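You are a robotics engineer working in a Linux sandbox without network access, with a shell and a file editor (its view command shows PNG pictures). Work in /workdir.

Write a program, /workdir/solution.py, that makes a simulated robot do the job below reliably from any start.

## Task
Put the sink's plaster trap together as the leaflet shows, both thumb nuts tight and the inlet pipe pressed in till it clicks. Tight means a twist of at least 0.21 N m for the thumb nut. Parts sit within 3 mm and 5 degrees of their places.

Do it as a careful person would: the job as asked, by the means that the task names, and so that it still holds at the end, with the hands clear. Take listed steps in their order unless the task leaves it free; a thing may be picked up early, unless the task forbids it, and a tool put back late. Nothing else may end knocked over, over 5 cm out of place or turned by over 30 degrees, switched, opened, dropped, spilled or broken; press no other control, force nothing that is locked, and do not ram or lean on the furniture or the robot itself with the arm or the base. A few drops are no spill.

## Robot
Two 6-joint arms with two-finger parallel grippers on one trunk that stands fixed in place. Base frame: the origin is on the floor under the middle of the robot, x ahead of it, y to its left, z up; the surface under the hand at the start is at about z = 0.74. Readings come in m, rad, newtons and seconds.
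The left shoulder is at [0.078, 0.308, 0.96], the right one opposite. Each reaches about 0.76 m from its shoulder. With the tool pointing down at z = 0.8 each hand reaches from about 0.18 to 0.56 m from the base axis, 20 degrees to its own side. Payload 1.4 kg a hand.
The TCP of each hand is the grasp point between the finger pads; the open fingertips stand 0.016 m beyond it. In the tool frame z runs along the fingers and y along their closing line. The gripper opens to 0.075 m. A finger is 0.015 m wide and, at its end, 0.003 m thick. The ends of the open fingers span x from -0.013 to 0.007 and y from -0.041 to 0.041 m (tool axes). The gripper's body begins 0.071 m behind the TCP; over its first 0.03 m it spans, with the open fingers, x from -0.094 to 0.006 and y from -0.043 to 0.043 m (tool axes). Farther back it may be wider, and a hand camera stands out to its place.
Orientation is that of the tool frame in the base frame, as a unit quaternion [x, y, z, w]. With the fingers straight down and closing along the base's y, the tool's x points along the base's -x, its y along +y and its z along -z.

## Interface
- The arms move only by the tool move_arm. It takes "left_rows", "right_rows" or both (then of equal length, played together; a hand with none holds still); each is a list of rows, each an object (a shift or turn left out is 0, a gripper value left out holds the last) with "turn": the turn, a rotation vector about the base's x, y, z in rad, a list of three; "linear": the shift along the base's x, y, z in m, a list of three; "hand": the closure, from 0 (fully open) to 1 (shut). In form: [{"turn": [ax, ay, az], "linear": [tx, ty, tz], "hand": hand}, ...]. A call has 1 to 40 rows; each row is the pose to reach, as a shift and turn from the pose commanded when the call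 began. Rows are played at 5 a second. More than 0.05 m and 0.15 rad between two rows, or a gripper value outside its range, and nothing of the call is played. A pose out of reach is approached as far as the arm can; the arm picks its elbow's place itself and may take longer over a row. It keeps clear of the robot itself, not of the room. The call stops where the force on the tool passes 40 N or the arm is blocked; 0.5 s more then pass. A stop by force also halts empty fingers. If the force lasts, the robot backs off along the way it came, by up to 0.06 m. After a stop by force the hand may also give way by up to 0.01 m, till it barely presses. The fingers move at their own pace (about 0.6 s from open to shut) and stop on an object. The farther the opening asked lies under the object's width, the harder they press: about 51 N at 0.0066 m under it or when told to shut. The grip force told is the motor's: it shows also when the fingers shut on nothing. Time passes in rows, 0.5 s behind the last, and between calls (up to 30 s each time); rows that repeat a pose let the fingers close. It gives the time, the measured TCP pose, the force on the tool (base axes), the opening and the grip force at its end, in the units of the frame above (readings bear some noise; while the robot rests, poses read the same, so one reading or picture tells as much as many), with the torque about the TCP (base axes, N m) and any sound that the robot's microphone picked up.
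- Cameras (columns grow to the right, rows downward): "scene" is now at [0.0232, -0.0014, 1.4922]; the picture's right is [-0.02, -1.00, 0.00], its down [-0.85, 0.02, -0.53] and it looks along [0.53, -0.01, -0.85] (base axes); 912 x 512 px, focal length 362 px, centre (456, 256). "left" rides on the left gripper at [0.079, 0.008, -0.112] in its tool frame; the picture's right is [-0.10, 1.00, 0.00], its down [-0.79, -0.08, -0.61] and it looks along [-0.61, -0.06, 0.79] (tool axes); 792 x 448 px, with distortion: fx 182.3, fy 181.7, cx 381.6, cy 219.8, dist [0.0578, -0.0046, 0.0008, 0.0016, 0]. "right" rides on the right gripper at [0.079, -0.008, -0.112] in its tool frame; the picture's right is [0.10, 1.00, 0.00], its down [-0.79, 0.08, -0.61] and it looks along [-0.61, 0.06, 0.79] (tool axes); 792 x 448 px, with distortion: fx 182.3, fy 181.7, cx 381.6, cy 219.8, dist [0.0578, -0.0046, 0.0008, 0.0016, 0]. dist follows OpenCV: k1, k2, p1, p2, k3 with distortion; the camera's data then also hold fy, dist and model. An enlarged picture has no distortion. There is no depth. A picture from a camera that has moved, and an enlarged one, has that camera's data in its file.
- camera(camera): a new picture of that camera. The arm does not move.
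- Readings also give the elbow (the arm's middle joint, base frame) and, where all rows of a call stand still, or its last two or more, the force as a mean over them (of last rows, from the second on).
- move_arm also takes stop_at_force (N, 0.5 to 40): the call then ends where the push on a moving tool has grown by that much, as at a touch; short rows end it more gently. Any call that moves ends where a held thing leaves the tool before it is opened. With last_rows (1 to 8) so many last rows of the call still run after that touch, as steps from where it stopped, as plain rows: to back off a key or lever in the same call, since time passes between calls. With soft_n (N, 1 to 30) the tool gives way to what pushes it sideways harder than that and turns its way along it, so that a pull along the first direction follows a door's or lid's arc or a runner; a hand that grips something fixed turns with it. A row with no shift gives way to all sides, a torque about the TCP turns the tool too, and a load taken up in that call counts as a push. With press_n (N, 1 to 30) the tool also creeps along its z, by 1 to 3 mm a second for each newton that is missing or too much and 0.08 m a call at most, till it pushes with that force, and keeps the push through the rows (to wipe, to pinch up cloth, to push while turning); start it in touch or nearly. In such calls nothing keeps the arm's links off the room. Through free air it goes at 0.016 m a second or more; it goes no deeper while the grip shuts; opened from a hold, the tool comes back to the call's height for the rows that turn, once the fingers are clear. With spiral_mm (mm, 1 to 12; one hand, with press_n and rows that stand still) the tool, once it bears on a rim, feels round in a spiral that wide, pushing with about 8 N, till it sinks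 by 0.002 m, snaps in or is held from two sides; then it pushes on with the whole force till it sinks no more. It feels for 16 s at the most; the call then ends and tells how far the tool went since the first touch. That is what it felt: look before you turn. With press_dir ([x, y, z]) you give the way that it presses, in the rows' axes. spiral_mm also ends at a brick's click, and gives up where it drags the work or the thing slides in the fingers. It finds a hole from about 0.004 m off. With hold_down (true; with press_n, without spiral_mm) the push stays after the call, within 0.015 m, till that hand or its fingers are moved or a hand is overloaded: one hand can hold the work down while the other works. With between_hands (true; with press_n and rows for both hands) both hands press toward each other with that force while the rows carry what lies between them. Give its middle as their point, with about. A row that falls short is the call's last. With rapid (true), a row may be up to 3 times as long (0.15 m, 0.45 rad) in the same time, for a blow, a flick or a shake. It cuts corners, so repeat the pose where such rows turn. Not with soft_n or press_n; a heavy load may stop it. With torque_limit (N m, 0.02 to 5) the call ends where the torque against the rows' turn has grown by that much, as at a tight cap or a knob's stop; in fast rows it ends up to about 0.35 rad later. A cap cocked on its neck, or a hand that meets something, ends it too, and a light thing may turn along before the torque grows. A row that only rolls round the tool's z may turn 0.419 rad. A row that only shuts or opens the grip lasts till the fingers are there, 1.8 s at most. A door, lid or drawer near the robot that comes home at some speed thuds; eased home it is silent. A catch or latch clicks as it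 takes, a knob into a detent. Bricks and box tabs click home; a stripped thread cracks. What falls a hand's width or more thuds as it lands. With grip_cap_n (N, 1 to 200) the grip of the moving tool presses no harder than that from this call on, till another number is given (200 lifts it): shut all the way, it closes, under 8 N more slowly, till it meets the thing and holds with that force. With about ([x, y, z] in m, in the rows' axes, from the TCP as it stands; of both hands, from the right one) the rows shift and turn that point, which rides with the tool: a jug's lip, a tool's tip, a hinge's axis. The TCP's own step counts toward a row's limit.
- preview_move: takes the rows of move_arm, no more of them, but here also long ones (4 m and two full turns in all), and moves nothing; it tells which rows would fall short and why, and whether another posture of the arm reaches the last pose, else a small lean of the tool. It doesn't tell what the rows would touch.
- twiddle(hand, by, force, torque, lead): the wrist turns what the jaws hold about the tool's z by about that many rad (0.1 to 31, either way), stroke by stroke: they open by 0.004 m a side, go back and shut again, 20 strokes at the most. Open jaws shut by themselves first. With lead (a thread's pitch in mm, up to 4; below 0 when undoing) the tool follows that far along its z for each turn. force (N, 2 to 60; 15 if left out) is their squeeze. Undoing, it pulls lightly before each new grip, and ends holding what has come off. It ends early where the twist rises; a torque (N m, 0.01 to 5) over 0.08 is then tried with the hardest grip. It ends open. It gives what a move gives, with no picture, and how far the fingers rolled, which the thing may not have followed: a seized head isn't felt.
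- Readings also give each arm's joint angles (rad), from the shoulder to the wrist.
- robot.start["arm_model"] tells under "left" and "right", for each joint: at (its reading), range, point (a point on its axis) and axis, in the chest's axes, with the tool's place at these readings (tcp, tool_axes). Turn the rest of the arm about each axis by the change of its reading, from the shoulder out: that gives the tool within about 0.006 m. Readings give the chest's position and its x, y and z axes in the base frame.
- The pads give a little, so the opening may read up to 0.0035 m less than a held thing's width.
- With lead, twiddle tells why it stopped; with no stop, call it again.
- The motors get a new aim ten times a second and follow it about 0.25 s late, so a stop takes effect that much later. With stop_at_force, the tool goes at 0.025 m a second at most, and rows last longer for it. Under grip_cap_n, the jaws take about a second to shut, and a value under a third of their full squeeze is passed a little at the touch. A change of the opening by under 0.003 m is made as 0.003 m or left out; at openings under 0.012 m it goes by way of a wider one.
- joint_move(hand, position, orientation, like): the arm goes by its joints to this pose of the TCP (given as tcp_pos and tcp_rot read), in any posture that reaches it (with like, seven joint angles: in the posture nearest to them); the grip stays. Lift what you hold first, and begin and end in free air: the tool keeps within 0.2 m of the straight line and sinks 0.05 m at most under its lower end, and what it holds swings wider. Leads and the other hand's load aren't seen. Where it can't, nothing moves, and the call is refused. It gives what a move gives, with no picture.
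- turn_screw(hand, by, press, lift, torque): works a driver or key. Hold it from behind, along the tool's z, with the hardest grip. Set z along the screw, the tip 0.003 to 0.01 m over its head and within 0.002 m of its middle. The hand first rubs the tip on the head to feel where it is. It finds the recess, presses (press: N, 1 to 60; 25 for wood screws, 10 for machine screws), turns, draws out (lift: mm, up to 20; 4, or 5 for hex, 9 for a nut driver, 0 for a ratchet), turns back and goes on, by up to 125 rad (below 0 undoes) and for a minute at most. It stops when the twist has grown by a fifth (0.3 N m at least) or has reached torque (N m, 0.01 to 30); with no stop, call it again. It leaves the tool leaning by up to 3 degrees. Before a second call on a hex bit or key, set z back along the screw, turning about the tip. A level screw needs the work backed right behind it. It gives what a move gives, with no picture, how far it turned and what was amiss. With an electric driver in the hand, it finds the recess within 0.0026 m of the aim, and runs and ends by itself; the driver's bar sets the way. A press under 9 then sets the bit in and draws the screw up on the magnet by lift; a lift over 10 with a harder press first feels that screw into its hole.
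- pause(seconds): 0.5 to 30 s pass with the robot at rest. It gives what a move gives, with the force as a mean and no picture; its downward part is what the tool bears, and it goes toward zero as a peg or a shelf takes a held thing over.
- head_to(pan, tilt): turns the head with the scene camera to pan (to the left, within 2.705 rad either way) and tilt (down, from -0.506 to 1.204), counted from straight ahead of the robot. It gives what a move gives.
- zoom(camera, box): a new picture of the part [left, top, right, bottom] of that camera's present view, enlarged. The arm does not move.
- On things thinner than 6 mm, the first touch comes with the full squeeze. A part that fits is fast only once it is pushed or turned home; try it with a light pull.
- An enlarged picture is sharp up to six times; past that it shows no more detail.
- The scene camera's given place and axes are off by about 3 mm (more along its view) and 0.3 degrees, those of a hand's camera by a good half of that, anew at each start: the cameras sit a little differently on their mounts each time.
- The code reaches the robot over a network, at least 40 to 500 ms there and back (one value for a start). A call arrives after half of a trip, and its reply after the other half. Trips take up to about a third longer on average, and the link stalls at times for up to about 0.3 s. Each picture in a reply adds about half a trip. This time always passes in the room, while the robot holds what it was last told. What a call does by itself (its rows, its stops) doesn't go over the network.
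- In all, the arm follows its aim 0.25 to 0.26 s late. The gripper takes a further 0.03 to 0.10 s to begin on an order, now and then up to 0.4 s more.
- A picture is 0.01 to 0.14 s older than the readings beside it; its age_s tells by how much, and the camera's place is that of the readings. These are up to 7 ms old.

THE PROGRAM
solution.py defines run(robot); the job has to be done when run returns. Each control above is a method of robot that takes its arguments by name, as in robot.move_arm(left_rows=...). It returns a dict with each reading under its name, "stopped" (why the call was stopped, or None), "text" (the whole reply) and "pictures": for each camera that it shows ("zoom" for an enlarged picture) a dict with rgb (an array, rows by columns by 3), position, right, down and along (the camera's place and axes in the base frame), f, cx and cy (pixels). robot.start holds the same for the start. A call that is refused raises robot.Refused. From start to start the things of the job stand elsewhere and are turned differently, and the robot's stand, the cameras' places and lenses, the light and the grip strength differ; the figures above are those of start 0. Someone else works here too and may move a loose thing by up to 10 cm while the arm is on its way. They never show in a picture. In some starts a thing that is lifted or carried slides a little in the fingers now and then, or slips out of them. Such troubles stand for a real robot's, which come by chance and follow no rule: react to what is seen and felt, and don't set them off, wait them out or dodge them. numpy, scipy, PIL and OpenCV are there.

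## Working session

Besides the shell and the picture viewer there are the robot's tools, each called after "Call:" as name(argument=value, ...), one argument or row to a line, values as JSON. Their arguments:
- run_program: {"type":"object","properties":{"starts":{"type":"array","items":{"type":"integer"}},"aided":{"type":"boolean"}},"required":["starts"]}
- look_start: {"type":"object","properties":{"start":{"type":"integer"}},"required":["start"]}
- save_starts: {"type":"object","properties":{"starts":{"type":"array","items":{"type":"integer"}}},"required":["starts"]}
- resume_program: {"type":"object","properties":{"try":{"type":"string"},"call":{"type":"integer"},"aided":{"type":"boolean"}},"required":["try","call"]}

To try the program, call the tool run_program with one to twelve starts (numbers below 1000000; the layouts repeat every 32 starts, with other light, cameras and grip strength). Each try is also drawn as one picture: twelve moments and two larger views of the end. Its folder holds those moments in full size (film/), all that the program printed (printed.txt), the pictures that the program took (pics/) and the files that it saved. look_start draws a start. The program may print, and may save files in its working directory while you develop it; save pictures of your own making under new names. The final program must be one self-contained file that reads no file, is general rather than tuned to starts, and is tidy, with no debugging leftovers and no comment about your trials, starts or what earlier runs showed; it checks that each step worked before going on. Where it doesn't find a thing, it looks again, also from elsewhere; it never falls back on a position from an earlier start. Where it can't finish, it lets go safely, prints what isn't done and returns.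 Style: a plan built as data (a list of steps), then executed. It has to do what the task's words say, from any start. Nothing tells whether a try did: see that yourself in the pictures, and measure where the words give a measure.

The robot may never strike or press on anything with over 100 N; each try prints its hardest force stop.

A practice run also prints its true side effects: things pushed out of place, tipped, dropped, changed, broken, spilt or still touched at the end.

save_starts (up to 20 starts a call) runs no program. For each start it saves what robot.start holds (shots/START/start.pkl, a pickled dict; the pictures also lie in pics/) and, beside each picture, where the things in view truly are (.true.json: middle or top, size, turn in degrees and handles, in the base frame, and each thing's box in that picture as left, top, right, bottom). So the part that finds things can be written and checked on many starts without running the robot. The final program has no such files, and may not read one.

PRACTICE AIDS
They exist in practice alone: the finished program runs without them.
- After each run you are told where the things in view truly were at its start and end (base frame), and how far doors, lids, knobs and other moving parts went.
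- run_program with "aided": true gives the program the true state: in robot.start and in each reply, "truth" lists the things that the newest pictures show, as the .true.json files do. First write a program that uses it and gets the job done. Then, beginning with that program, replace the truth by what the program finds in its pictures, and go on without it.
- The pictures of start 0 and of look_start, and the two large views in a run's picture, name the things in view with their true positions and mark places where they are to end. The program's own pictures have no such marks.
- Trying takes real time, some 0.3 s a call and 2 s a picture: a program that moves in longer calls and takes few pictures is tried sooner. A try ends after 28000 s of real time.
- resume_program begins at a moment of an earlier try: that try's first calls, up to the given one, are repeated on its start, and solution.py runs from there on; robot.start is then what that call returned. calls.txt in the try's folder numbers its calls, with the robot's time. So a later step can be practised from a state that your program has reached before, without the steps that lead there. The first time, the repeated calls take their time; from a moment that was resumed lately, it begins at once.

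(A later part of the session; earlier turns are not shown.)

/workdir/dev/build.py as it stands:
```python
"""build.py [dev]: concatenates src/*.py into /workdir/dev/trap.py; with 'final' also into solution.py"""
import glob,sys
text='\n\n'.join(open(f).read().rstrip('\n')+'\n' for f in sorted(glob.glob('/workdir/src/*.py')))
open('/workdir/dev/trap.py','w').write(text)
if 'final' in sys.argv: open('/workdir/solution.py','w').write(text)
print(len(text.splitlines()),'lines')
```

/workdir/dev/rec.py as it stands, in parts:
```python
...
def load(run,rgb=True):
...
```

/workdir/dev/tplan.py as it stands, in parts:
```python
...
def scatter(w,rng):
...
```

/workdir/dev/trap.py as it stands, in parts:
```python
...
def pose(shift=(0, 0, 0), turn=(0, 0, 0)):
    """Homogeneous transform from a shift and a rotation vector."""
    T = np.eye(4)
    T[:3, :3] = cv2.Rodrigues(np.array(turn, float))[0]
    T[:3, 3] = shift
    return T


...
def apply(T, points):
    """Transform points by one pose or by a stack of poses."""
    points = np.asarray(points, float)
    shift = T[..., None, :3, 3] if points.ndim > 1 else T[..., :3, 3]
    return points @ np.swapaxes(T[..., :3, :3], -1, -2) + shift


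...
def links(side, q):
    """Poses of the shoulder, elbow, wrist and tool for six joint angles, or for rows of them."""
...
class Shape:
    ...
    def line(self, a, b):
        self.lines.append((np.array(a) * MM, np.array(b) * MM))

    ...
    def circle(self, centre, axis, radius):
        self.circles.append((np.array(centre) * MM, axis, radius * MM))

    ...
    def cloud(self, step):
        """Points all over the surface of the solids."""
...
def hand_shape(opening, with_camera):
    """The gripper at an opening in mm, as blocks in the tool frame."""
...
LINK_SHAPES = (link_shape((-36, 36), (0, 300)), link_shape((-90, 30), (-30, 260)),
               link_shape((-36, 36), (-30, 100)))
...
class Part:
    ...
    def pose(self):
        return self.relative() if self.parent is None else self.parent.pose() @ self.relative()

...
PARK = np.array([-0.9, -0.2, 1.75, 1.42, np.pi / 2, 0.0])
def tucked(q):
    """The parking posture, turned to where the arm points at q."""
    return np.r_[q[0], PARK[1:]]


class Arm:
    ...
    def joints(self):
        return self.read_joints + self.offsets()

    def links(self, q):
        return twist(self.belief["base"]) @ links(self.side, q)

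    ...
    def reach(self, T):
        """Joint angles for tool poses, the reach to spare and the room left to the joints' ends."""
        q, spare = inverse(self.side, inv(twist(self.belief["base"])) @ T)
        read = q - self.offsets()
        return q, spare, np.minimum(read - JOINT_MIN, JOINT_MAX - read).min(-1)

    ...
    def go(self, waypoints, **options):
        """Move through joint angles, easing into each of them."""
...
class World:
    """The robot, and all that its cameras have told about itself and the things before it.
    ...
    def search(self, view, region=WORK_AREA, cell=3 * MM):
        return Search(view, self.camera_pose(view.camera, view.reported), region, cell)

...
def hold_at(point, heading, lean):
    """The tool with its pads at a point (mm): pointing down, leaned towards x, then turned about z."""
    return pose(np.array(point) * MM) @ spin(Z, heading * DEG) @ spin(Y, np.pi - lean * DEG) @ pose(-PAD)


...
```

```bash
cd /workdir; cat src/h_job.py; cat dev/hooks.py; cat dev/head.py
```

```text
# ---------------------------------------------------------------- skills

THREAD_START, PITCH, FLAT = 6 * MM, 1 * MM, 45
SNUG, TIGHT = 0.18, 0.37
CLICKS = {"click", "snap"}
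MOST_HOPS, MOST_TROUBLES = 16, 8


class Fitter:
    """Carries out steps: looks, plans one hop, makes it, and looks again."""

    def __init__(self, robot):
        self.world = World(robot)
        self.planner, self.tank = Planner(self.world), self.world.tank
        self.unsurveyed = list(self.world.arms.values())
        self.origin = None

    # ---- moving and looking

    def begin(self):
        for arm in self.world.arms.values():
            arm.go([tucked(arm.joints()), PARK])
        self.world.turn_head(0.0, 1.0)

    def travel(self, arm, goal, opening=None):
        arm.go(self.planner.path(arm, goal, opening or arm.opening), opening=opening)

    def rise(self, arm, height):
        """Draw the hand straight up, as far as it reaches."""
        tools = np.array([shifted(arm.target(), Z * up) for up in np.linspace(0, height, 11)])
        _, spare, room = arm.reach(tools)
        within = np.cumprod((spare > 2 * MM) & (room > 0.02))[1:].sum()
        if within:
            arm.slide(tools[within], free=False)

    def hover(self, arm, point, distances, roll=0.0):
        """Bring the hand to where its camera looks at a point."""
        tools = np.array([pose(point) @ hold_at((0, 0, 0), heading, lean) @ pose(-Z * back)
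                          for heading, lean, back in product(range(0, 360, 15), range(0, 61, 10), distances)])
        cost = self.planner.terrain().grasp_cost(arm, shifted(tools, -Z * 0.04), 0.04, 0.04)
        q = arm.reach(tools)[0]
        cost += 10 * np.linalg.norm(tools[:, :3, 3] - point, axis=1) + 3 * np.abs(q[:, 5] - roll)
        if not np.isfinite(cost).any():
            raise Trouble(f"the {arm.side} hand finds no place to look from")
        self.travel(arm, q[cost.argmin()], 0.04)

    def survey(self, arm):
        """Two looks at the tank from well above it, which show how the arm's joints are set."""
        for roll in (-0.6, 0.6):
            self.hover(arm, self.tank.middle(), (0.14, 0.18, 0.22), roll)
            if not self.world.look(arm.side, [self.world.face(self.tank)], margin=0.04):
                raise Trouble(f"the {arm.side} hand's camera does not show the tank")

    def hunt(self, part):
        """Look for a part from elsewhere: with the hands' cameras, over one patch of the table after another."""
        for arm, y in zip(self.world.arms.values(), (0.17, -0.2)):
            for x in (0.33, 0.5, 0.65):
                self.hover(arm, np.array([x, y, TABLE]), (0.22, 0.26, 0.3))
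                patch = np.array([(x - 0.14, y - 0.22), (x + 0.14, y + 0.22)])
                view = self.world.picture(arm.side, np.array(list(product(*patch.T, [TABLE]))))
                self.world.find(self.world.search(view, patch), part)
                if part.known():
                    return self.travel(arm, PARK)
            self.travel(arm, PARK)
        raise Trouble(f"the {part.name} is nowhere to be seen")

    def sight(self, arm, needed, also=(), margin=0.012):
        """Measure parts with the hand's camera; the needed ones must show."""
        seen = self.world.look(arm.side, [*needed, *also], margin=margin)
        for part in needed:
            if part not in seen:
                raise Trouble(f"the {part.name} is not where it was")

    def guides(self):
        """The parts that show where the seats are."""
        return list(dict.fromkeys([self.world.face(self.tank), self.tank]))

    # ---- carrying

    def grips(self, arm, part, skew=0.0):
        """Whether the fingers have stopped at the part's width."""
        return -3.5 * MM < arm.opening + MM - self.planner.handlings[part.name].width < (3.5 + skew / 2) * MM

    def check_grip(self, arm):
        if not self.grips(arm, arm.held):
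            part, arm.held = arm.held, None
            part.lose()
            raise Trouble(f"the {part.name} is not in the fingers")

    def take(self, hop):
        arm, part, how = hop.arm, hop.part, hop.grasp

        def grip_pose(height):
            return shifted(part.pose() @ how.take, Z * height)

        self.travel(arm, arm.solve(grip_pose(0.045)), self.planner.handlings[part.name].width + how.play)
        self.sight(arm, [self.world.face(part)], margin=0.025)
        arm.slide(grip_pose(0.02))
        self.sight(arm, [self.world.face(part)])
        arm.slide(grip_pose(0), free=False)
        if gap(arm.pose(), grip_pose(0))[0] > 7 * MM:
            raise Trouble(f"the fingers do not get round the {part.name}")
        taken = inv(arm.pose()) @ part.pose()
        arm.grip(0)
        if not self.grips(arm, part, how.skew):
            raise Trouble(f"the fingers miss the {part.name}")
        arm.held = part
        part.put(arm.pose() @ shifted(inv(how.hold), (apply(taken @ how.take, PAD) - PAD) * (1, 0, 1)),
                 gripped(2 + how.skew / 15, 3 + how.skew / 4), arm, PAD)

    def lift(self, arm, height):
        self.rise(arm, height)
        self.check_grip(arm)
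        self.sight(arm, [arm.held])

    def release(self, arm, T, deviations, parent=None):
        """Open the fingers and note that the part is left at T."""
        part, arm.held = arm.held, None
        arm.grip(self.planner.handlings[part.name].width + RELEASE_PLAY)
        part.put(T, deviations, parent)

    def set_down(self, arm, goal):
        part, lift = arm.held, self.planner.handlings[arm.held.name].lift

        def tool_at(height):
            return shifted(goal, Z * height) @ inv(part.relative())

        self.travel(arm, arm.solve(tool_at(lift)))
        self.check_grip(arm)
        self.world.look(arm.side, [part])
        arm.slide(tool_at(-2 * MM), 0.008, free=False)
        self.release(arm, goal, loose(3, 3))
        self.rise(arm, lift)

    def drag(self, arm, goal):
        self.rise(arm, 3 * MM)
        arm.slide(shifted(goal, Z * 3 * MM) @ inv(self.tank.relative()), 0.01, free=False)
        arm.slide(goal @ inv(self.tank.relative()), free=False)
        self.release(arm, goal, loose(6, 4))
        self.rise(arm, 0.045)

    # ---- fitting

    def height(self, step):
        """How far the step's part is above its seat."""
        return (inv(self.tank.pose()) @ step.part.pose())[2, 3] - step.seat[2, 3]

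    def tool_over(self, hop, height, turn=0.0):
        """The tool's pose with the held part at a height above its seat, turned clockwise by some degrees."""
        goal = shifted(hop.goal, Z * (height + hop.step.seat[2, 3] - hop.goal[2, 3]))
        return self.tank.pose() @ goal @ spin(Z, -turn * DEG) @ inv(hop.part.relative())

    def enter(self, hop):
        """Bring the held part into the mouth of its seat; a nut is turned on by half a turn."""
        arm, part, step = hop.arm, hop.part, hop.step
        turn = -90 * (step.fasten == "screw")
        self.travel(arm, arm.solve(self.tool_over(hop, step.hover, turn)))
        self.check_grip(arm)
        self.sight(arm, [part, self.world.face(self.tank)])
        for attempt in range(4):
            arm.slide(self.tool_over(hop, step.mouth + 7 * MM, turn), free=False)
            self.sight(arm, [part], self.guides())
            self.world.look("scene", [part] + self.guides())
            heights = step.mouth + np.r_[np.linspace(6, -6, 12), np.linspace(-6, -14, 8)] * MM
            arm.shake([self.tool_over(hop, max(height, -4 * MM), turn) for height in heights], 0.6 + 0.2 * attempt)
            if turn:
                arm.bear([self.tool_over(hop, THREAD_START, turn * (1 - 2 * share)) for share in eased(15)],
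                         3, part.middle())
            self.check_grip(arm)
            if self.height(step) < step.inside:
                return
            self.rise(arm, 0.025)
        raise Trouble(f"the {part.name} does not go in")

    def lower(self, hop):
        arm, step, drop = hop.arm, hop.step, hop.goal[2, 3] - hop.step.seat[2, 3]
        arm.slide(self.tool_over(hop, drop - 2 * MM), 0.008, free=False)
        left = max(self.height(step) - drop, 0)
        self.release(arm, self.tank.pose() @ shifted(hop.goal, Z * (left - drop)),
                     spread((1.5, 1.5, 2 + drop / MM / 4), 2), self.tank)
        self.rise(arm, step.hover - drop - 0.03)

    def stroke(self, arm, nut, stops, force, limit):
        """Roll the open fingers back round a nut, grip it and turn it on from stop to stop (degrees) till the
        twist passes a limit, bearing down so that the tank stays put. Returns the last twist and stop."""
        def tool(roll):
            top = apply(nut.pose(), Z * NUT_HEIGHT * MM)
            out = top - arm.links(PARK)[0, :3, 3]
            return hold_at(top / MM, np.arctan2(out[1], out[0]) / DEG - roll, 0)

        def rolls(start, end, pace):
            return [tool(start + (end - start) * share) for share in eased(abs(end - start) / pace)]

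        arm.bear(rolls(arm.roll(), stops[0], 15), 0, nut.middle())
        self.tank.put(self.tank.pose(), loose(1.5, 4), pivot=nut.middle())
        self.world.belief.doubt(nut.name, spread((0, 0, 0.7), 0))
        self.sight(arm, [self.world.lid], [nut])
        arm.slide(tool(stops[0]), free=False)
        arm.grip(0)
        if not self.grips(arm, nut):
            raise Trouble(f"the fingers miss the {nut.name}")
        point = between(nut.pose(), self.tank.pose(), 0.25)[:3, 3]
        arm.bear([tool(stops[0])] * 4, np.linspace(0.25, 1, 4) * force, point)
        for start, stop in zip(stops, stops[1:]):
            twist = arm.roll_torque(arm.bear(rolls(start, stop, 12), force, point))
            if twist > limit:
                break
        nut.local[2, 3] = max(nut.local[2, 3] - (stop - stops[0]) / 360 * PITCH, (RIM + LID_THICKNESS) * MM)
        arm.bear([arm.pose()] * 3, np.linspace(0.6, 0, 3) * force, point)
        arm.grip(0.044)
        return twist, stop

    def screw(self, hop):
        """Run a nut down in long strokes, then take it by its flats till two short ones in a row are hard."""
        arm, nut, step = hop.arm, hop.part, hop.step
        self.release(arm, self.tank.pose() @ shifted(hop.goal, Z * self.height(step)),
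                     spread((0.3, 0.3, 1), 0.3), self.tank)
        twist, stop, tight = 0.0, 0, 0
        for _ in range(30):
            if twist < SNUG:
                force = 10 if self.height(step) < 4 * MM else 4
                twist, stop = self.stroke(arm, nut, np.arange(-90, 91, FLAT), force, SNUG)
            else:
                twist, stop = self.stroke(arm, nut, stop % FLAT + np.arange(-FLAT, 1, 15), 24, TIGHT)
                tight = tight + 1 if twist > TIGHT else 0
            if tight == 2:
                return self.rise(arm, 0.03)
        raise Trouble(f"the {nut.name} does not get tight")

    def press(self, hop):
        """Push harder and harder till the part is heard to click."""
        arm, part, step = hop.arm, hop.part, hop.step
        self.world.sounds.clear()
        for force in (5, 12, 18, 22, 26, 30, 34):
            arm.bear([self.tool_over(hop, self.height(step) - MM)] * 4, force, part.middle())
            if clicked := CLICKS & set(self.world.sounds):
                break
        arm.bear([arm.pose()] * 3, np.linspace(0.6, 0, 3) * force, part.middle())
        self.release(arm, self.tank.pose() @ hop.goal, spread((1, 1, 3), 2), self.tank)
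        self.rise(arm, 0.035)
        if not clicked:
            raise Trouble(f"the {part.name} does not click")

    # ---- one step

    def make(self, hop):
        arm, part, step = hop.arm, hop.part, hop.step
        entered = step and step.entered()
        if arm.held is not part:
            self.origin = None if part.parent else part.pose()
            self.take(hop)
            if part is self.tank:
                return self.drag(arm, hop.goal)
            if not entered:
                self.lift(arm, step.hover if self.origin is None and step else self.planner.handlings[part.name].lift)
        if not step:
            return self.set_down(arm, hop.goal)
        if entered:
            hop.goal = hop.goal @ spin(Z, yaw_of(inv(self.tank.pose() @ hop.goal) @ part.pose()))
        else:
            self.enter(hop)
        getattr(self, step.fasten)(hop)
        self.world.look(arm.side, self.guides() + [part])

    def seated(self, step):
        """Whether the step's part is on its seat, as far as a close picture shows."""
        if step.part.parent is not self.tank:
            return False
        view = self.world.picture("scene", surface(self.tank, coarse=True), 0.03)
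        self.world.measure(view, self.guides()[0])
        if self.world.measure(view, step.part) is False:
            step.part.lose()
            return False
        aside, above, turn = step.off()
        return np.hypot(aside, above) < 3 * MM and turn < 5 * DEG

    def withdraw(self, keep):
        """Park the arms. Unless told to keep it, a hand first puts back what it holds."""
        for arm in self.world.arms.values():
            if arm.held is self.tank:
                self.release(arm, self.tank.pose(), loose(6, 4))
            elif arm.held and self.origin is None:
                self.release(arm, arm.held.pose(), spread(3, 4), self.tank)
            elif arm.held:
                self.rise(arm, 0.1)
                if not keep:
                    self.set_down(arm, self.origin)
            if np.abs(arm.joints() - PARK).max() > 0.1:
                if not arm.held:
                    arm.grip(min(arm.opening + 0.012, FULL_OPENING))
                    self.rise(arm, 0.05)
                self.travel(arm, PARK)

    def advance(self, steps):
        """Look, and make the next hop towards the steps. Returns the step that it has completed, if any."""
        self.world.take_stock()
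        if not self.tank.known():
            self.hunt(self.tank)
        while self.unsurveyed:
            self.survey(self.unsurveyed[0])
            self.travel(self.unsurveyed.pop(0), PARK)
        self.planner.easiest_first(steps)
        if not steps[0].part.known():
            self.hunt(steps[0].part)
        hop = self.planner.next_hop(steps)
        self.make(hop)
        self.travel(hop.arm, PARK)
        return hop.step if hop.step and self.seated(hop.step) else None

    def complete_one(self, steps):
        """Complete one of the steps that are due; the later ones have a say in where things are put."""
        troubles = 0
        for _ in range(MOST_HOPS):
            try:
                if step := self.advance(steps):
                    return step
            except Trouble as trouble:
                print(f"Trying again: {trouble}.")
                troubles += 1
                self.withdraw(keep=troubles % 2)
            if troubles == MOST_TROUBLES:
                break
        raise Trouble("too many tries")


def run(robot):
    fitter = Fitter(robot)
    plan = assembly(fitter.world)
    steps = list(plan)
    try:
        fitter.begin()
        while steps:
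            step = fitter.complete_one(steps)
            steps.remove(step)
            print(f"Done: {step.name}.")
        steps = [step for step in plan if not fitter.seated(step)]
    except (Trouble, robot.Refused) as trouble:
        print(f"Stopping: {trouble}.")
        with suppress(Trouble, robot.Refused):
            fitter.withdraw(keep=False)
    print("Not done: " + "; ".join(step.name for step in steps) if steps else "The trap is put together.")
"""Development logging and overlays, patched onto trap.py."""
import sys,time,pickle,os,numpy as np,cv2,trap
from trap import *
from PIL import Image
np.set_printoptions(precision=1,suppress=True,linewidth=170)
KEEP={'dir':None,'depth':0}
def short(T): return '(%.1f %.1f %.1f y%.1f t%.1f)'%(*(T[:3,3]*1000),yaw_of(T)/DEG,tilt_of(T)/DEG)
def say(*a): print('  '*KEEP['depth']+' '.join(map(str,a)))
def overlay(view,items,path):
    im=np.clip(view.rgb,0,255).astype(np.uint8).copy()
    for pixels,col in items:
        for u in pixels:
            if abs(u).max()<3000: cv2.circle(im,(int(u[0]*16),int(u[1]*16)),14,col,-1,cv2.LINE_AA,4)
    Image.fromarray(im).save(path,quality=88)
def show(h,tank):
    if h is None: return 'NONE'
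    t=h.part.pose()@h.grasp.take;g=(h.goal if h.step is None else tank.pose()@h.goal);gt=g@h.grasp.hold
    return '%s %s take%s q%s spare %.0f -> %s %s q%s spare %.0f'%(h.arm.side,h.part.name+(' skew %d'%h.grasp.skew if h.grasp.skew else ''),short(t@spin(Y,np.pi)),h.arm.reach(t)[0]/DEG//1,h.arm.reach(t)[1]*1000,'seat' if h.step else 'spot',short(g),h.arm.reach(gt)[0]/DEG//1,h.arm.reach(gt)[1]*1000)
def wrap(cls,name,before=None,after=None):
    if not hasattr(cls,name): return
    f=getattr(cls,name)
    def g(self,*a,**k):
        if before: say(before(self,*a,**k));KEEP['depth']+=1
        try: r=f(self,*a,**k)
        except Trouble as e:
            if not getattr(e,'told',0): say('TROUBLE',name,e);e.told=1
            raise
        finally: KEEP['depth']-=bool(before)
        if after:
            m=after(self,r,*a,**k)
            if m: say(m)
        return r
    setattr(cls,name,g)
def armstate(a,r,what):
    n=getattr(a.world.robot,'n',0);s='%s #%d %s at %s err %s'%(what,n,a.side[0],a.pose()[:3,3]*1000,(a.pose()-a.target())[:3,3]*1000)
    if r: s+=' F %s w %.1f'%(np.array(r[a.side+'_wrist_force']),a.opening*1000)+(' STOP '+r['stopped'] if r['stopped'] else '')
    if r and r.get('heard'): s+=' sound '+str(r['heard'])
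    w=a.world
    if a.held and a.held is not w.tank and w.tank.local is not None and a.held.local is not None:
        T=inv(w.tank.pose())@a.held.pose()
        if np.abs(T[:2,3]).max()<.1: s+=' in tank '+short(T)
    return s
def install(save=None):
    KEEP['dir']=save
    fit0=World.fit;pic0=World.picture
    def picture(self,*a,**k):
        v=pic0(self,*a,**k);v.n=getattr(self.robot,'n',0);v.items=[];return v
    def fit(self,view,part):
        pred=self.prediction(view,part)[0]();f=fit0(self,view,part)
        if f is None: say('. #%d %s %s: none'%(getattr(view,'n',0),view.camera,part.name));return f
        if KEEP['dir'] and hasattr(view,'n'):
            solids=[c.cell_contents for c in self.hider(view,[part]).__closure__][0]
            names={id(p.shape):p.name for p in self.parts}
            pickle.dump(dict(n=view.n,part=part.name,camera=view.camera,pred=pred,C=f.C,support=f.support,cov=1.5*self.belief.uncertainty(*self.prediction(view,part))+np.diag(spread(.3,.15)**2),cam=self.camera_pose(view.camera,view.reported),solids=[(names.get(id(sh)) or (sh.boxes,sh.tubes),T) for sh,T in solids]),open(KEEP['dir']+'/fits.pkl','ab'))
        m=part.shape.middle;d=(apply(f.C,m)-apply(pred,m))@self.camera_pose(view.camera,view.reported)[:3,:3].T
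        say('. #%d %s %s: sup %.2f shown %.2f d %s r %.1f'%(getattr(view,'n',0),view.camera,part.name,f.support,f.shown,d*1000,part.shape.turn_between(pred,f.C)/DEG))
        if KEEP['dir'] and hasattr(view,'items'):
            view.items=[i for i in view.items if i[2] is not part]+[(edge_model(view,part.shape,f.C,self.hider(view,[part]))[0],(255,0,255) if f.support>SEEN else (255,0,0),part)]
            overlay(view,[i[:2] for i in view.items],'%s/o%04d.jpg'%(KEEP['dir'],view.n))
        return f
    World.fit=fit;World.picture=picture
    for name in('go','slide','shake','grip','bear'): wrap(Arm,name,after=lambda s,r,*a,name=name,**k:armstate(s,r,name))
    if not hasattr(trap,'Fitter'): return
    for name in('take','lift','seat','set_down','drag','release','survey','enter','lower','stroke','screw','press','withdraw','hunt','seated'): wrap(Fitter,name,before=lambda s,*a,name=name,**k:name.upper())
    wrap(Fitter,'make',before=lambda s,h:'HOP '+show(h,s.tank))
    wrap(Arm,'roll_torque',after=lambda s,r,reply:'> %.0f:%.2f'%(s.roll(),r))
    wrap(Fitter,'seated',after=lambda s,r,step:step.part.parent is s.tank and 'off %s %s %s'%(step.part.name,np.array(step.off())/(MM,MM,DEG),r))
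    wrap(Fitter,'survey',after=lambda s,r,a:'offsets %s base %s'%(a.offsets()/DEG,a.belief['base']/spread(1,1)))
    wrap(World,'take_stock',before=lambda s,*a:'STOCK',after=lambda s,r,*a:'known '+' '.join(p.name+short(p.pose()) for p in s.known())+' clutter %d'%len(s.clutter))
def checkpoint(f,extra=None):
    r=f.world.robot;f.world.robot=None;pickle.dump((f,extra),open('ck_%d.pkl'%r.n,'wb'));f.world.robot=r;say('CHECKPOINT',r.n)
def restore(run,n,robot):
    f,extra=pickle.load(open('/workdir/runs/%s/ck_%d.pkl'%(run,n),'rb'));f.world.robot=robot;robot.n=n;f.planner=Planner(f.world)
    if not hasattr(f,'unsurveyed'): f.unsurveyed,f.origin=[],None
    class Stub: start=pickle.load(open('/workdir/shots/0/start.pkl','rb'))
    for p,q in zip(f.world.parts,World(Stub).parts): p.shape,p.rests=q.shape,(q.rests if len(q.rests) else p.rests)
    return f,extra
def fits(run,folder=None):
    """The dumped fits of a run, each with its view() and hidden()."""
    import rec
    class Stub: start=pickle.load(open('/workdir/shots/0/start.pkl','rb'))
    shapes={p.name:p.shape for p in World(Stub).parts};L=rec.load('/workdir/runs/'+run)
    first=len(open('/workdir/runs/'+run+'/calls.txt').readlines())-(len(L)-1);out=[];f=open((folder or '/workdir/runs/'+run+'/ov')+'/fits.pkl','rb')
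    while True:
        try: d=pickle.load(f)
        except EOFError: return out
        def solid(x):
            if isinstance(x,str): return shapes[x]
            s=Shape();s.boxes,s.tubes=x;return s
        d['shape']=shapes[d['part']]
        d['view']=lambda d=d:View(d['camera'],list(rec.filled(L[d['n']-first][2])['pictures'].values())[0])
        d['hidden']=lambda points,d=d:np.any([solid(x).hides(apply(T,points),T[:3,3]) for x,T in d['solids']],0)
        out.append(d)
def truth(w,*names):
    r=w.call('camera',camera='scene');T=r.get('truth') or [];T=T if isinstance(T,list) else T.get('things',[])
    tank=[t for t in T if t['name']=='trap tank']
    if not tank: return say('truth: no tank')
    B=on_table(*tank[0]['centre'][:2],tank[0]['yaw']*DEG)@pose((-.0135,0,0))
    say('TRUTH tank',tank[0]['centre'],tank[0]['yaw'],tank[0]['tilt'],'|',' '.join('%s %s y%s t%s'%(t['name'],apply(inv(B),t['centre'])*1000,t['yaw'],t['tilt']) for t in T if any(n in t['name'] for n in names) and np.abs(apply(inv(B),t['centre'])[:2]).max()<.1))
def harness(robot,resume=None,skip=(),checks=True,upto=9):
    """Runs the real job with logging; resume=(run,n) goes on from a checkpoint."""
    import rec,traceback
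    out=sys.stdout;sys.stdout=open('log.txt','w',buffering=1);os.mkdir('ov');install('ov');robot=rec.Recorder(robot)
    stock=World.take_stock;box={}
    def take_stock(w):
        if checks and w.table is not None and not box.pop('fresh',0): checkpoint(box['f'],box['steps'])
        stock(w)
    World.take_stock=take_stock
    try:
        if resume:
            f,steps=restore(*resume,robot);box['fresh']=1;new=assembly(f.world)
            if isinstance(steps,list):
                steps=[s for s in new if s.name in [x.name for x in steps]]
            else: steps=[s for s in new if s.part.parent is not f.tank]
        else: f=Fitter(robot);steps=assembly(f.world);f.begin()
        steps[:]=[s for s in steps if s.part.name not in skip];box.update(f=f,steps=steps)
        while steps and steps[0].number<=upto: s=f.complete_one(steps);steps.remove(s);print('DONE',s.name,'#%d'%robot.n,time.strftime('%H:%M:%S'),'cpu %.0f'%time.process_time())
        if not steps: print('FINAL',[f.seated(s) for s in assembly(f.world) if s.part.name not in skip])
    except Exception: traceback.print_exc(limit=-3,file=sys.stdout)
import os;os.environ['OMP_NUM_THREADS']='1'
import sys; sys.path.insert(0,'/workdir/dev')
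from trap import *
import rec,hooks,time,traceback
```

```bash
cd /workdir; grep -l preview runs/*/calls.txt; cat dev/rec.py; grep -h "robot's body" -r runs/030_start*/printed.txt runs/030_start*/log.txt runs/030_start*/calls.txt | head -3; cd dev; python3 - <<'EOF'
import rec
for r in ('030_start2','030_start6','030_start11'):
    L=rec.load('/workdir/runs/'+r)
    for i,(name,a,rep) in enumerate(L):
        if 'body' in rep.get('text',''):
            print(r,i,name,rep['text'][:600]);break
EOF
```

```text
runs/003_start0/calls.txt
"""Recording and replaying proxies for the robot."""
import pickle,glob,os,numpy as np
from PIL import Image
def strip(r):
    r=dict(r)
    if r.get('pictures'): r['pictures']={k:{a:b for a,b in p.items() if a!='rgb'} for k,p in r['pictures'].items()}
    return r
class Recorder:
    def __init__(s,robot):
        s.robot=robot;s.start=robot.start;s.Refused=robot.Refused;s.f=open('rec.pkl','wb');s.n=0
        pickle.dump(('start',{},strip(robot.start)),s.f)
    def __getattr__(s,name):
        def call(**kw):
            try: r=getattr(s.robot,name)(**kw)
            except s.Refused as e:
                pickle.dump((name,kw,{'refused':str(e)}),s.f);s.f.flush();s.n+=1;raise
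            pickle.dump((name,kw,strip(r)),s.f);s.f.flush();s.n+=1;s.last=r
            return r
        return call
def load(run,rgb=True):
    out=[];f=open(run+'/rec.pkl','rb')
    while True:
        try: out.append(pickle.load(f))
        except EOFError: break
    files=[f for f in sorted(glob.glob(run+'/pics/*.png'),key=lambda f:int(os.path.basename(f).split('_')[0])) if '/000_' not in f]
    need=[p for n,kw,r in out[1:] for p in (r.get('pictures') or {}).values()]
    for p,f in zip(need[::-1],files[::-1]): p['file']=f
    return out
def rgb(p): return np.array(Image.open(p['file']).convert('RGB'))
def filled(r):
    r=dict(r)
    if r.get('pictures'): r['pictures']={k:dict(p,rgb=rgb(p)) if 'file' in p else p for k,p in r['pictures'].items()}
    return r
class Replay:
    """Serves the recorded replies in order; raises StopIteration where the calls part."""
    Refused=RuntimeError
    def __init__(s,run):
        s.L=load('/workdir/runs/'+run);s.k=0;s.n=0;s.start=dict(s.L[0][2])
        if s.start.get('pictures'): s.start['pictures']={c:dict(p,rgb=np.zeros((512,912,3) if c in('scene','zoom') else (448,792,3),np.uint8)) for c,p in s.start['pictures'].items()}
    def __getattr__(s,name):
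        def call(**kw):
            s.k+=1;s.n+=1
            if s.k>=len(s.L) or s.L[s.k][0]!=name: raise StopIteration('%d: %s'%(s.n,name))
            return filled(s.L[s.k][2])
        return call
030_start2 32 move_arm t: 73.3
left_tcp_pos: [0.1878, 0.4712, 1.0433]
left_tcp_rot: [-0.398, 0.913, 0.052, 0.074]
left_wrist_force: [0.6, 0.0, 1.4]
left_torque: [0.03, -0.01, 0.05]
left_grip_width: 0.0399
left_grasp_force: 0.1
left_joint angles: [-0.897, -0.187, 0.0, 1.724, 1.424, 1.593, -0.077]
left_elbow: [0.0421, 0.2768, 1.219]
right_tcp_pos: [0.2577, -0.0375, 0.8332]
right_tcp_rot: [-0.346, 0.882, 0.105, 0.301]
right_wrist_force: [-1.0, 0.9, 1.4]
right_torque: [-0.05, 0.05, 0.03]
right_grip_width: 0.0619
right_grasp_force: 0.1
right_joint angles: [0.986, 0.063, 0.0, 2.494, -0.045, 1.737, 0.185]
right_elbow: [0.0
030_start6 275 move_arm t: 619.4
left_tcp_pos: [0.2525, -0.0581, 0.9135]
left_tcp_rot: [0.323, 0.75, -0.268, 0.511]
left_wrist_force: [3.9, -2.0, -1.7]
left_torque: [0.05, 0.02, -0.19]
left_grip_width: 0.0035
left_grasp_force: 58.6
left_joint angles: [1.166, 0.037, 0.0, 2.615, -0.728, 1.833, 0.171]
left_elbow: [0.0719, 0.273, 1.2239]
left hand out of reach, approached as far as the arm can: row 1 (row 1: the arm would meet the robot's body; short by 0.017 m and 0.035 rad)
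right_tcp_pos: [0.188, -0.4603, 1.0405]
right_tcp_rot: [0.451, 0.889, -0.023, 0.078]
right_wrist_force: [-0.2, 0.2, -0.3]
right_torque: [0.03, 0.02
```

```bash
cd /workdir; ls runs/030_start2 runs/030_start2/film | head -50; cat dev/lg.py
```

```text
runs/030_start2:
calls.txt
ck_35.pkl
ck_40.pkl
ck_45.pkl
ck_50.pkl
ck_55.pkl
ck_60.pkl
ck_65.pkl
film
film.png
log.txt
ov
pics
printed.txt
rec.pkl
solution.py

runs/030_start2/film:
00_0s.png
01_12s.png
02_18s.png
03_41s.png
04_60s.png
05_85s.png
06_111s.png
07_136s.png
08_162s.png
09_201s.png
10_227s.png
11_264s.png
"""lg.py run [from-call [to-call]] [-v]: the log, without the routine lines"""
import sys,re,glob
args=[a for a in sys.argv[1:] if a[0]!='-'];verbose='-v' in sys.argv;brief='-b' in sys.argv
for path in sorted(glob.glob('/workdir/runs/'+args[0]+'*/log.txt')):
    print('==',path.split('/')[-2]);n=0;lo=int(args[1]) if len(args)>1 else 0;hi=int(args[2]) if len(args)>2 else 1e9;sect=''
    for l in open(path):
        l=l.rstrip();m=re.search(r'#(\d+)|CHECKPOINT (\d+)',l);s=l.strip()
        if m: n=int(m.group(1) or m.group(2))
        if not lo<=n<=hi: continue
        if re.fullmatch('[A-Z_]+',s): sect=s
        if not verbose:
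            if s.startswith(('known','offsets')) or re.fullmatch('[A-Z_]+',s): continue
            if s.startswith('. #'):
                m=re.search(r'sup (\S+) shown (\S+) d \[(.*)\] r (\S+)',s)
                if not m or brief or (float(m.group(1))>.35 and max(abs(float(x)) for x in m.group(3).split())<5): continue
            elif s.startswith(('go','slide','grip','shake','bear')) and 'STOP' not in s and 'ound' not in s and (brief or sect not in('SEAT','ENTER','SCREW','PRESS','TIGHTEN','START_THREAD')): continue
            if s.startswith('HOP'): s=re.sub(r' q\[[^\]]*\]','',s)
            if s.startswith('> '): print(s[2:],end=' ');continue
            if s.startswith('CHECK'): print('ck',n,end='  ');continue
        print(re.sub(r' +',' ',s if not verbose else l).replace('[ ','[')[:200 if not s.startswith('known') else 600])
```

View /workdir/runs/030_start2/film/04_60s.png

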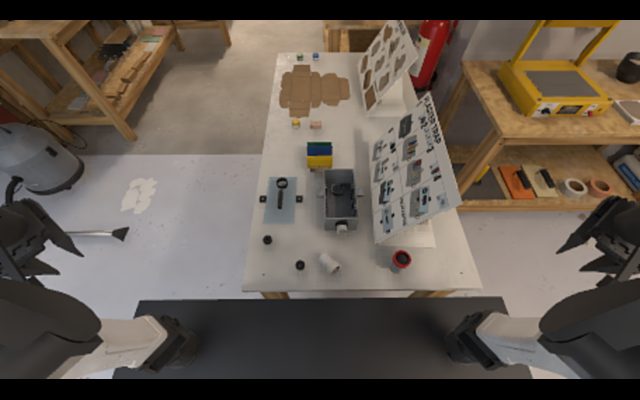

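```bash
cd /workdir/dev; grep -n preview ../runs/003_start0/calls.txt | head -3 | cut -c1-300; grep -n -i -A3 "preview\|would" ../runs/003_start0/printed.txt | head -20 | cut -c1-400
```

```text
7:7 4.2 s preview_move
76:dict_keys(['stopped', 'text', 'right hand would fall short', 'pictures'])
77:right hand would fall short: row 1 (row 1: joint 4 at its end (1 is at the shoulder); short by 0.113 m and 0.0 rad; no clear posture reaches the last pose from here; it does with the tool turned by [0.367, -0.367, 0.0] rad about the base axes)
78-0.7157883644104004 dict_keys(['stopped', 'text', 't', 'left_tcp_pos', 'left_tcp_rot', 'left_wrist_force', 'left_torque', 'left_grip_width', 'left_grasp_force', 'left_joint angles', 'left_elbow', 'right_tcp_pos', 'right_tcp_rot', 'right_wrist_force', 'right_torque', 'right_grip_width', 'right_grasp_force', 'right_joint angles', 'right_elbow', 'chest position', 'chest axes', 'head pan, tilt', 'pi
79-t: 5.3
80-left_tcp_pos: [0.292, 0.4178, 0.9822]
```

```bash
cd /workdir; python3 dev/build.py; cat dev/head.py - > solution.py <<'EOF'
import pickle
def run(robot):
    w=World(robot);rng=np.random.default_rng(0);out=[]
    for arm in w.arms.values(): arm.go([tucked(arm.joints()),PARK])
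    arm=w.arms['right']
    home=np.array([0.6,0.2,1.9,0.6,np.pi/2,0]);arm.go([home])
    t0=time.time()
    while len(out)<420 and time.time()-t0<420:
        T=pose((rng.uniform(.17,.36),rng.uniform(-.25,.15),rng.uniform(.76,.95)))@hold_at((0,0,0),rng.uniform(-180,180) if rng.random()<.4 else rng.uniform(0,100),rng.uniform(-20,80))
        q,spare,room=arm.reach(T)
        if spare<.003 or room<.08: continue
        pts=np.vstack([apply(T,hand_shape(50,True).cloud(.01))]+[apply(F,s.cloud(.02)) for F,s in zip(arm.links(q)[1:3],LINK_SHAPES[1:])])
        d=np.hypot(np.maximum(pts[:,0]-.146,0),np.maximum(pts[:,2]-.9,0)).min()
        if d>.05 or (d==0 and rng.random()<.8): continue
        start=arm.commanded;turn=Rotation.from_matrix(T[:3,:3]@start[:3,:3].T).as_rotvec()
        r=robot.preview_move(right_rows=[{'linear':(T-start)[:3,3].tolist(),'turn':turn.tolist()}])
        out.append((T,q,r['text']))
    pickle.dump(out,open('prev.pkl','wb'));print(len(out),time.time()-t0,sum('body' in o[2] for o in out))
    for o in out[:4]: print(o[2][:300])
EOF
```

```text
1960 lines
```

Call:
run_program(
  starts=[2],
)

```text
start 2: the program ran to its end; ended at 59 s after 423 calls; force stops 0; side effects: trap lid on the floor; trap leaflet is still touched; picture: runs/031_start2/film.png
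truly, at the start (base frame, m): trap tank middle [0.481, -0.065, 0.792], turned -180.0 degrees; tall blue weir middle [0.7, 0.0, 0.784], turned 180.0 degrees; middle yellow weir middle [0.66, 0.0, 0.779], turned 180.0 degrees; low green weir middle [0.74, 0.0, 0.774], turned 180.0 degrees; strainer basket middle [0.275, -0.226, 0.778], turned -51.0 degrees; trap lid middle [0.521, 0.138, 0.753], turned 179.0 degrees; thumb nut middle [0.362, 0.168, 0.748], turned -124.0 degrees; thumb nut middle [0.279, 0.062, 0.748], turned 142.0 degrees; inlet pipe middle [0.281, -0.025, 0.759], turned 40.0 degrees; trap leaflet middle [0.549, -0.281, 0.873], turned 176.0 degrees
truly, at the end (base frame, m): trap tank middle [0.558, 0.113, 0.792], turned 138.0 degrees; tall blue weir middle [0.7, 0.0, 0.784], turned 180.0 degrees; middle yellow weir middle [0.66, 0.0, 0.779], turned 180.0 degrees; low green weir middle [0.74, 0.0, 0.774], turned 180.0 degrees; strainer basket middle [0.275, -0.226, 0.778], turned -51.0 degrees; trap lid middle [0.595, 0.19, 0.013], turned 126.0 degrees; thumb nut middle [0.362, 0.168, 0.748], turned -124.0 degrees; thumb nut middle [0.279, 0.062, 0.748], turned 142.0 degrees; inlet pipe middle [0.281, -0.025, 0.759], turned 40.0 degrees; trap leaflet middle [0.554, -0.085, 0.873], turned 138.0 degrees
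420 132.65913581848145 59
every row is in reach
every row is in reach
every row is in reach
every row is in reach
```

```bash
cd /workdir/dev; python3 - <<'EOF'
import pickle,re,collections
from trap import *
np.set_printoptions(precision=2,suppress=True,linewidth=170)
D=pickle.load(open('../runs/031_start2/prev.pkl','rb'))
print(collections.Counter(re.sub(r'[\d.\-]+','#',d[2])[:110] for d in D).most_common(8))
hit=np.array(['body' in d[2] for d in D]);ok=np.array(['every' in d[2] for d in D])
Q=np.array([d[1] for d in D]);F=links('right',Q)
hand=hand_shape(50,True).cloud(.01)
clouds={'hand':apply(F[3],hand),'fore':apply(F[1],LINK_SHAPES[1].cloud(.02)),'wrist':apply(F[2],LINK_SHAPES[2].cloud(.02))}
for name,P in clouds.items():
    best=[]
    for x0 in np.arange(.08,.22,.005):
        for z0 in np.arange(.84,1.0,.005):
            ins=((P[...,0]<x0)&(P[...,2]<z0)).any(1)
            best.append(((ins&ok).sum()+(~ins&hit).sum(),x0,z0,(ins&ok).sum(),(~ins&hit).sum()))
    print(name,np.array(sorted(best)[:4]))
    print(' none missed',np.array(sorted([b for b in best if b[4]==0])[:3]))
EOF
```

```text
[('every row is in reach', 361), ("right hand would fall short: row # (row #: the arm would meet the robot's body; short by # m and # rad; no cle", 58), ("right hand would fall short: row # (row #: the arm would meet the robot's body; short by # m and # rad; anothe", 1)]
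hand [[21.    0.16  0.86  1.   20.  ]
 [23.    0.16  0.86  6.   17.  ]
 [24.    0.16  0.85  1.   23.  ]
 [25.    0.16  0.85  1.   24.  ]]
 none missed [[243.     0.18   0.94 243.     0.  ]
 [254.     0.18   0.94 254.     0.  ]
 [261.     0.18   0.95 261.     0.  ]]
fore [[53.    0.1   0.96  4.   49.  ]
 [55.    0.09  0.96  4.   51.  ]
 [55.    0.1   0.96  2.   53.  ]
 [55.    0.1   0.96  7.   48.  ]]
 none missed []
wrist [[47.    0.15  0.95 11.   36.  ]
 [48.    0.12  0.99  9.   39.  ]
 [48.    0.13  0.99 12.   36.  ]
 [48.    0.14  0.96 11.   37.  ]]
 none missed []
```

```bash
cd /workdir/dev; python3 - <<'EOF'
import pickle,re,collections
from trap import *
np.set_printoptions(precision=3,suppress=True,linewidth=170)
D=pickle.load(open('../runs/031_start2/prev.pkl','rb'))
hit=np.array(['body' in d[2] for d in D]);ok=np.array(['every' in d[2] for d in D])
Q=np.array([d[1] for d in D]);F=links('right',Q)
short=np.array([float(re.search(r'short by ([\d.]+)',d[2]).group(1)) if h else 0 for d,h in zip(D,hit)])
import matplotlib;matplotlib.use('Agg');import matplotlib.pyplot as plt
fig,ax=plt.subplots(2,3,figsize=(16,10))
pts={'wrist':F[2][:,:3,3],'j5':apply(F[2],np.array([0,0,.074])),'grip':apply(F[3],np.array([-.044,0,-.1]))}
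for k,(n,p) in enumerate(pts.items()):
    for r,(i,j) in enumerate(((0,2),(0,1))):
        ax[r,k].scatter(p[ok,i],p[ok,j],c='g',s=8);ax[r,k].scatter(p[hit,i],p[hit,j],c='r',s=8+short[hit]*1000);ax[r,k].set_title(n);ax[r,k].axis('equal')
plt.tight_layout();plt.savefig('/tmp/b.png',dpi=80)
EOF
```

```text
Traceback (most recent call last):
  File "<stdin>", line 8, in <module>
ModuleNotFoundError: No module named 'matplotlib'
```

```bash
cd /workdir/dev; python3 - <<'EOF'
import pickle,re,collections
from trap import *
from scipy.optimize import minimize
np.set_printoptions(precision=3,suppress=True,linewidth=170)
D=pickle.load(open('../runs/031_start2/prev.pkl','rb'))
hit=np.array(['body' in d[2] for d in D]);ok=~hit
Q=np.array([d[1] for d in D]);F=links('right',Q)
short=np.array([float(re.search(r'short by ([\d.]+)',d[2]).group(1)) if h else 0 for d,h in zip(D,hit)])
pts={'wrist':F[2][:,:3,3],'j5':apply(F[2],np.array([0,0,.074])),'grip':apply(F[3],np.array([-.044,0,-.1]))}
im=np.full((900,1500,3),255,np.uint8)
for k,(n,p) in enumerate(pts.items()):
    for r,(j,c) in enumerate(((2,1.1),(1,.1))):
        def px(a,b): return int(k*500+(a+.05)*1100),int(r*450+20+(c-b)*1100)
        for g in np.arange(0,.41,.05):
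            cv2.line(im,px(g,c),px(g,c-.38),(220,220,220));cv2.putText(im,'%.2f'%g,px(g,c),0,.35,(0,0,0))
            cv2.line(im,px(0,c-g),px(.4,c-g),(220,220,220));cv2.putText(im,'%.2f'%(c-g),px(-.04,c-g),0,.35,(0,0,0))
        for a,h,s in zip(p,hit,short): cv2.circle(im,px(a[0],a[j]),int(2+s*60),(0,0,255) if h else (0,160,0),1 if h else -1)
cv2.imwrite('/tmp/b.png',im)
EOF
```

```text
(no output)
```

View /tmp/b.png

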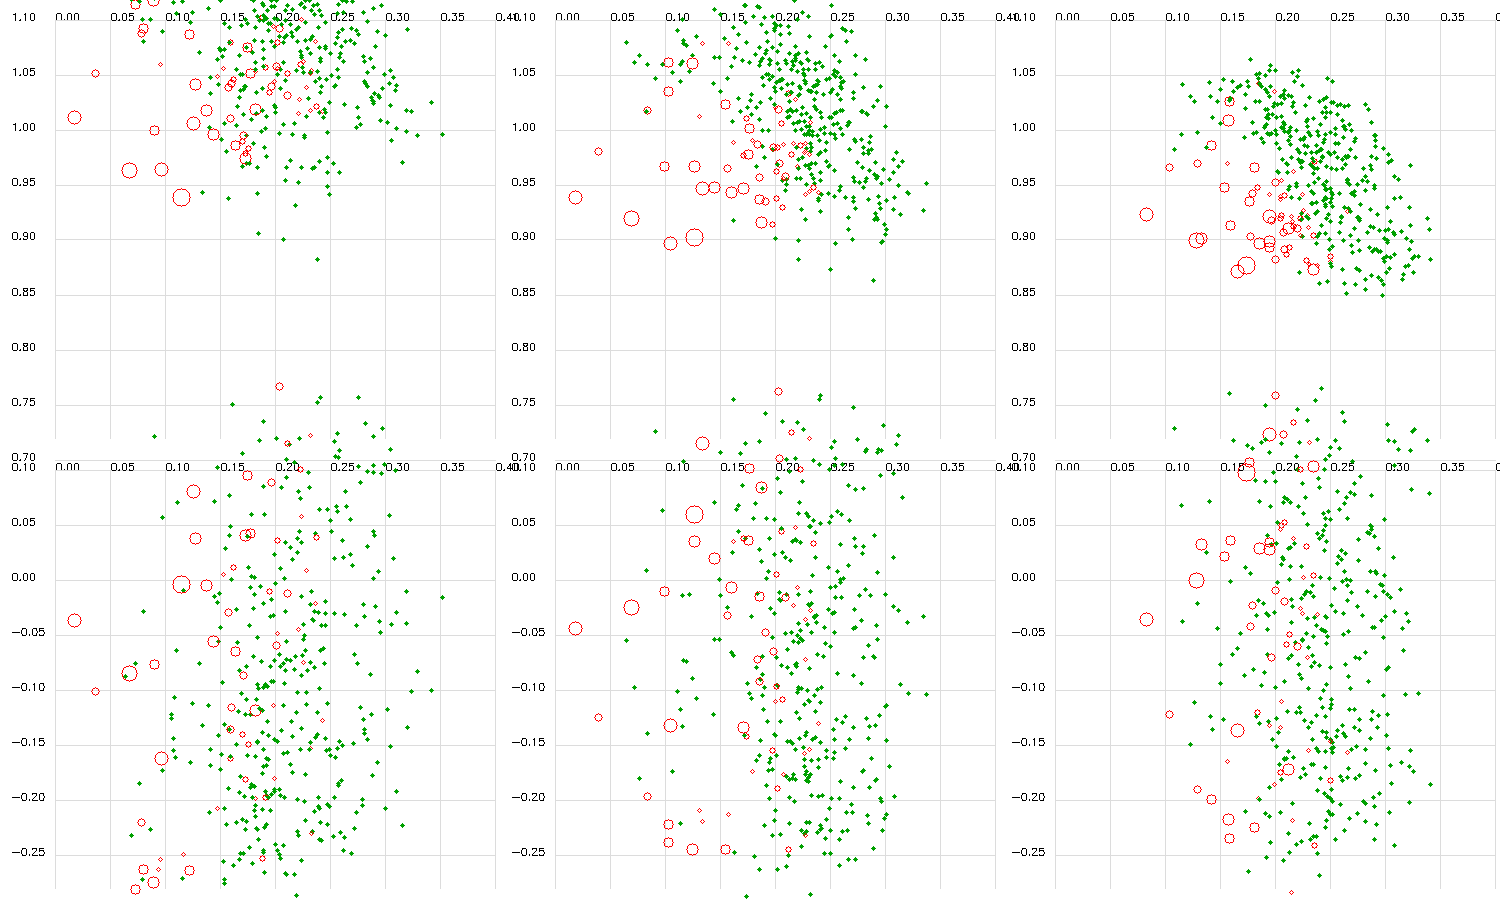

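```bash
cd /workdir/dev; python3 - <<'EOF'
import pickle,re,collections
from trap import *
from scipy.optimize import differential_evolution
np.set_printoptions(precision=3,suppress=True,linewidth=170)
D=pickle.load(open('../runs/031_start2/prev.pkl','rb'))
hit=np.array(['body' in d[2] for d in D]);ok=~hit
Q=np.array([d[1] for d in D]);F=links('right',Q)
short=np.array([float(re.search(r'short by ([\d.]+)',d[2]).group(1)) if h else 0 for d,h in zip(D,hit)])
def sd(p,x0,z0):
    a,b=p[...,0]-x0,p[...,2]-z0
    return np.hypot(np.maximum(a,0),np.maximum(b,0))+np.minimum(np.maximum(a,b),0)
def margin(v):
    x0,z0=v[:2];S=v[2:].reshape(-1,3)
    return np.min([sd(apply(F[3],np.array([s[0],0,s[1]])),x0,z0)-s[2] for s in S],0)
def loss(v):
    m=margin(v);return (1/(1+np.exp(np.clip(np.where(hit,-m,m)/.002,-30,30)))*np.where(hit,2,1)).sum()
r=differential_evolution(loss,[(.12,.18),(.86,.93),(-.08,0),(-.12,-.03),(.02,.1),(-.08,0),(-.25,-.12),(.02,.1),(.03,.1),(-.16,-.09),(.01,.07)],seed=0,maxiter=250,tol=1e-4,popsize=12)
print(r.x,r.fun);m=margin(r.x);print((hit&(m>0)).sum(),(ok&(m<0)).sum())
for i in np.flatnonzero(hit&(m>0)): print(Q[i],F[3][i,:3,3],'m %.3f short %.3f'%(m[i],short[i]),'w',F[2][i,:3,3])
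hand=apply(F[3],hand_shape(50,True).cloud(.01))
for x0,z0 in((.15,.88),(.15,.9),(.16,.88),(.16,.9)):
    d=sd(hand,x0,z0).min(1);print(x0,z0,np.sort(d[hit])[-12:],(d[ok]<.012).sum())
EOF
```

```text
[ 0.137  0.86  -0.028 -0.07   0.094  0.    -0.177  0.054  0.077 -0.132  0.03 ] 22.959057334592412
7 4
[ 1.142  0.543  1.614  1.139  1.6   -0.183] [ 0.202 -0.02   0.87 ] m 0.011 short 0.004 w [0.224 0.058 1.1  ]
[ 0.956 -1.18   2.779  0.756  2.279  0.575] [ 0.22  -0.23   0.935] m 0.047 short 0.052 w [ 0.073 -0.282  1.114]
[ 0.826 -0.995  2.731  0.469  1.932  0.254] [ 0.24  -0.176  0.95 ] m 0.068 short 0.013 w [ 0.094 -0.263  1.123]
[ 0.348 -0.462  2.654  0.595  1.641  0.188] [ 0.23  -0.242  0.862] m 0.028 short 0.033 w [ 0.188 -0.254  1.102]
[ 0.702 -1.068  2.758  0.771  1.574  0.003] [ 0.179 -0.199  0.903] m 0.024 short 0.067 w [ 0.09  -0.275  1.118]
[0.756 0.281 2.423 0.496 1.868 1.767] [ 0.244 -0.137  0.771] m 0.016 short 0.015 w [ 0.243 -0.128  1.017]
[ 0.726 -0.84   2.685  0.453  1.675  0.092] [ 0.237 -0.16   0.935] m 0.066 short 0.004 w [ 0.117 -0.25   1.128]
0.15 0.88 [0.006 0.007 0.008 0.009 0.012 0.013 0.015 0.021 0.029 0.047 0.049 0.052] 56
0.15 0.9 [0.004 0.005 0.006 0.006 0.007 0.009 0.009 0.013 0.021 0.027 0.029 0.032] 104
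0.16 0.88 [-0.002 -0.002 -0.002 -0.001  0.002  0.003  0.007  0.011  0.029  0.045  0.047  0.052] 86
0.16 0.9 [-0.005 -0.004 -0.003 -0.003 -0.003 -0.001  0.003  0.009  0.011  0.027  0.029  0.032] 145
```

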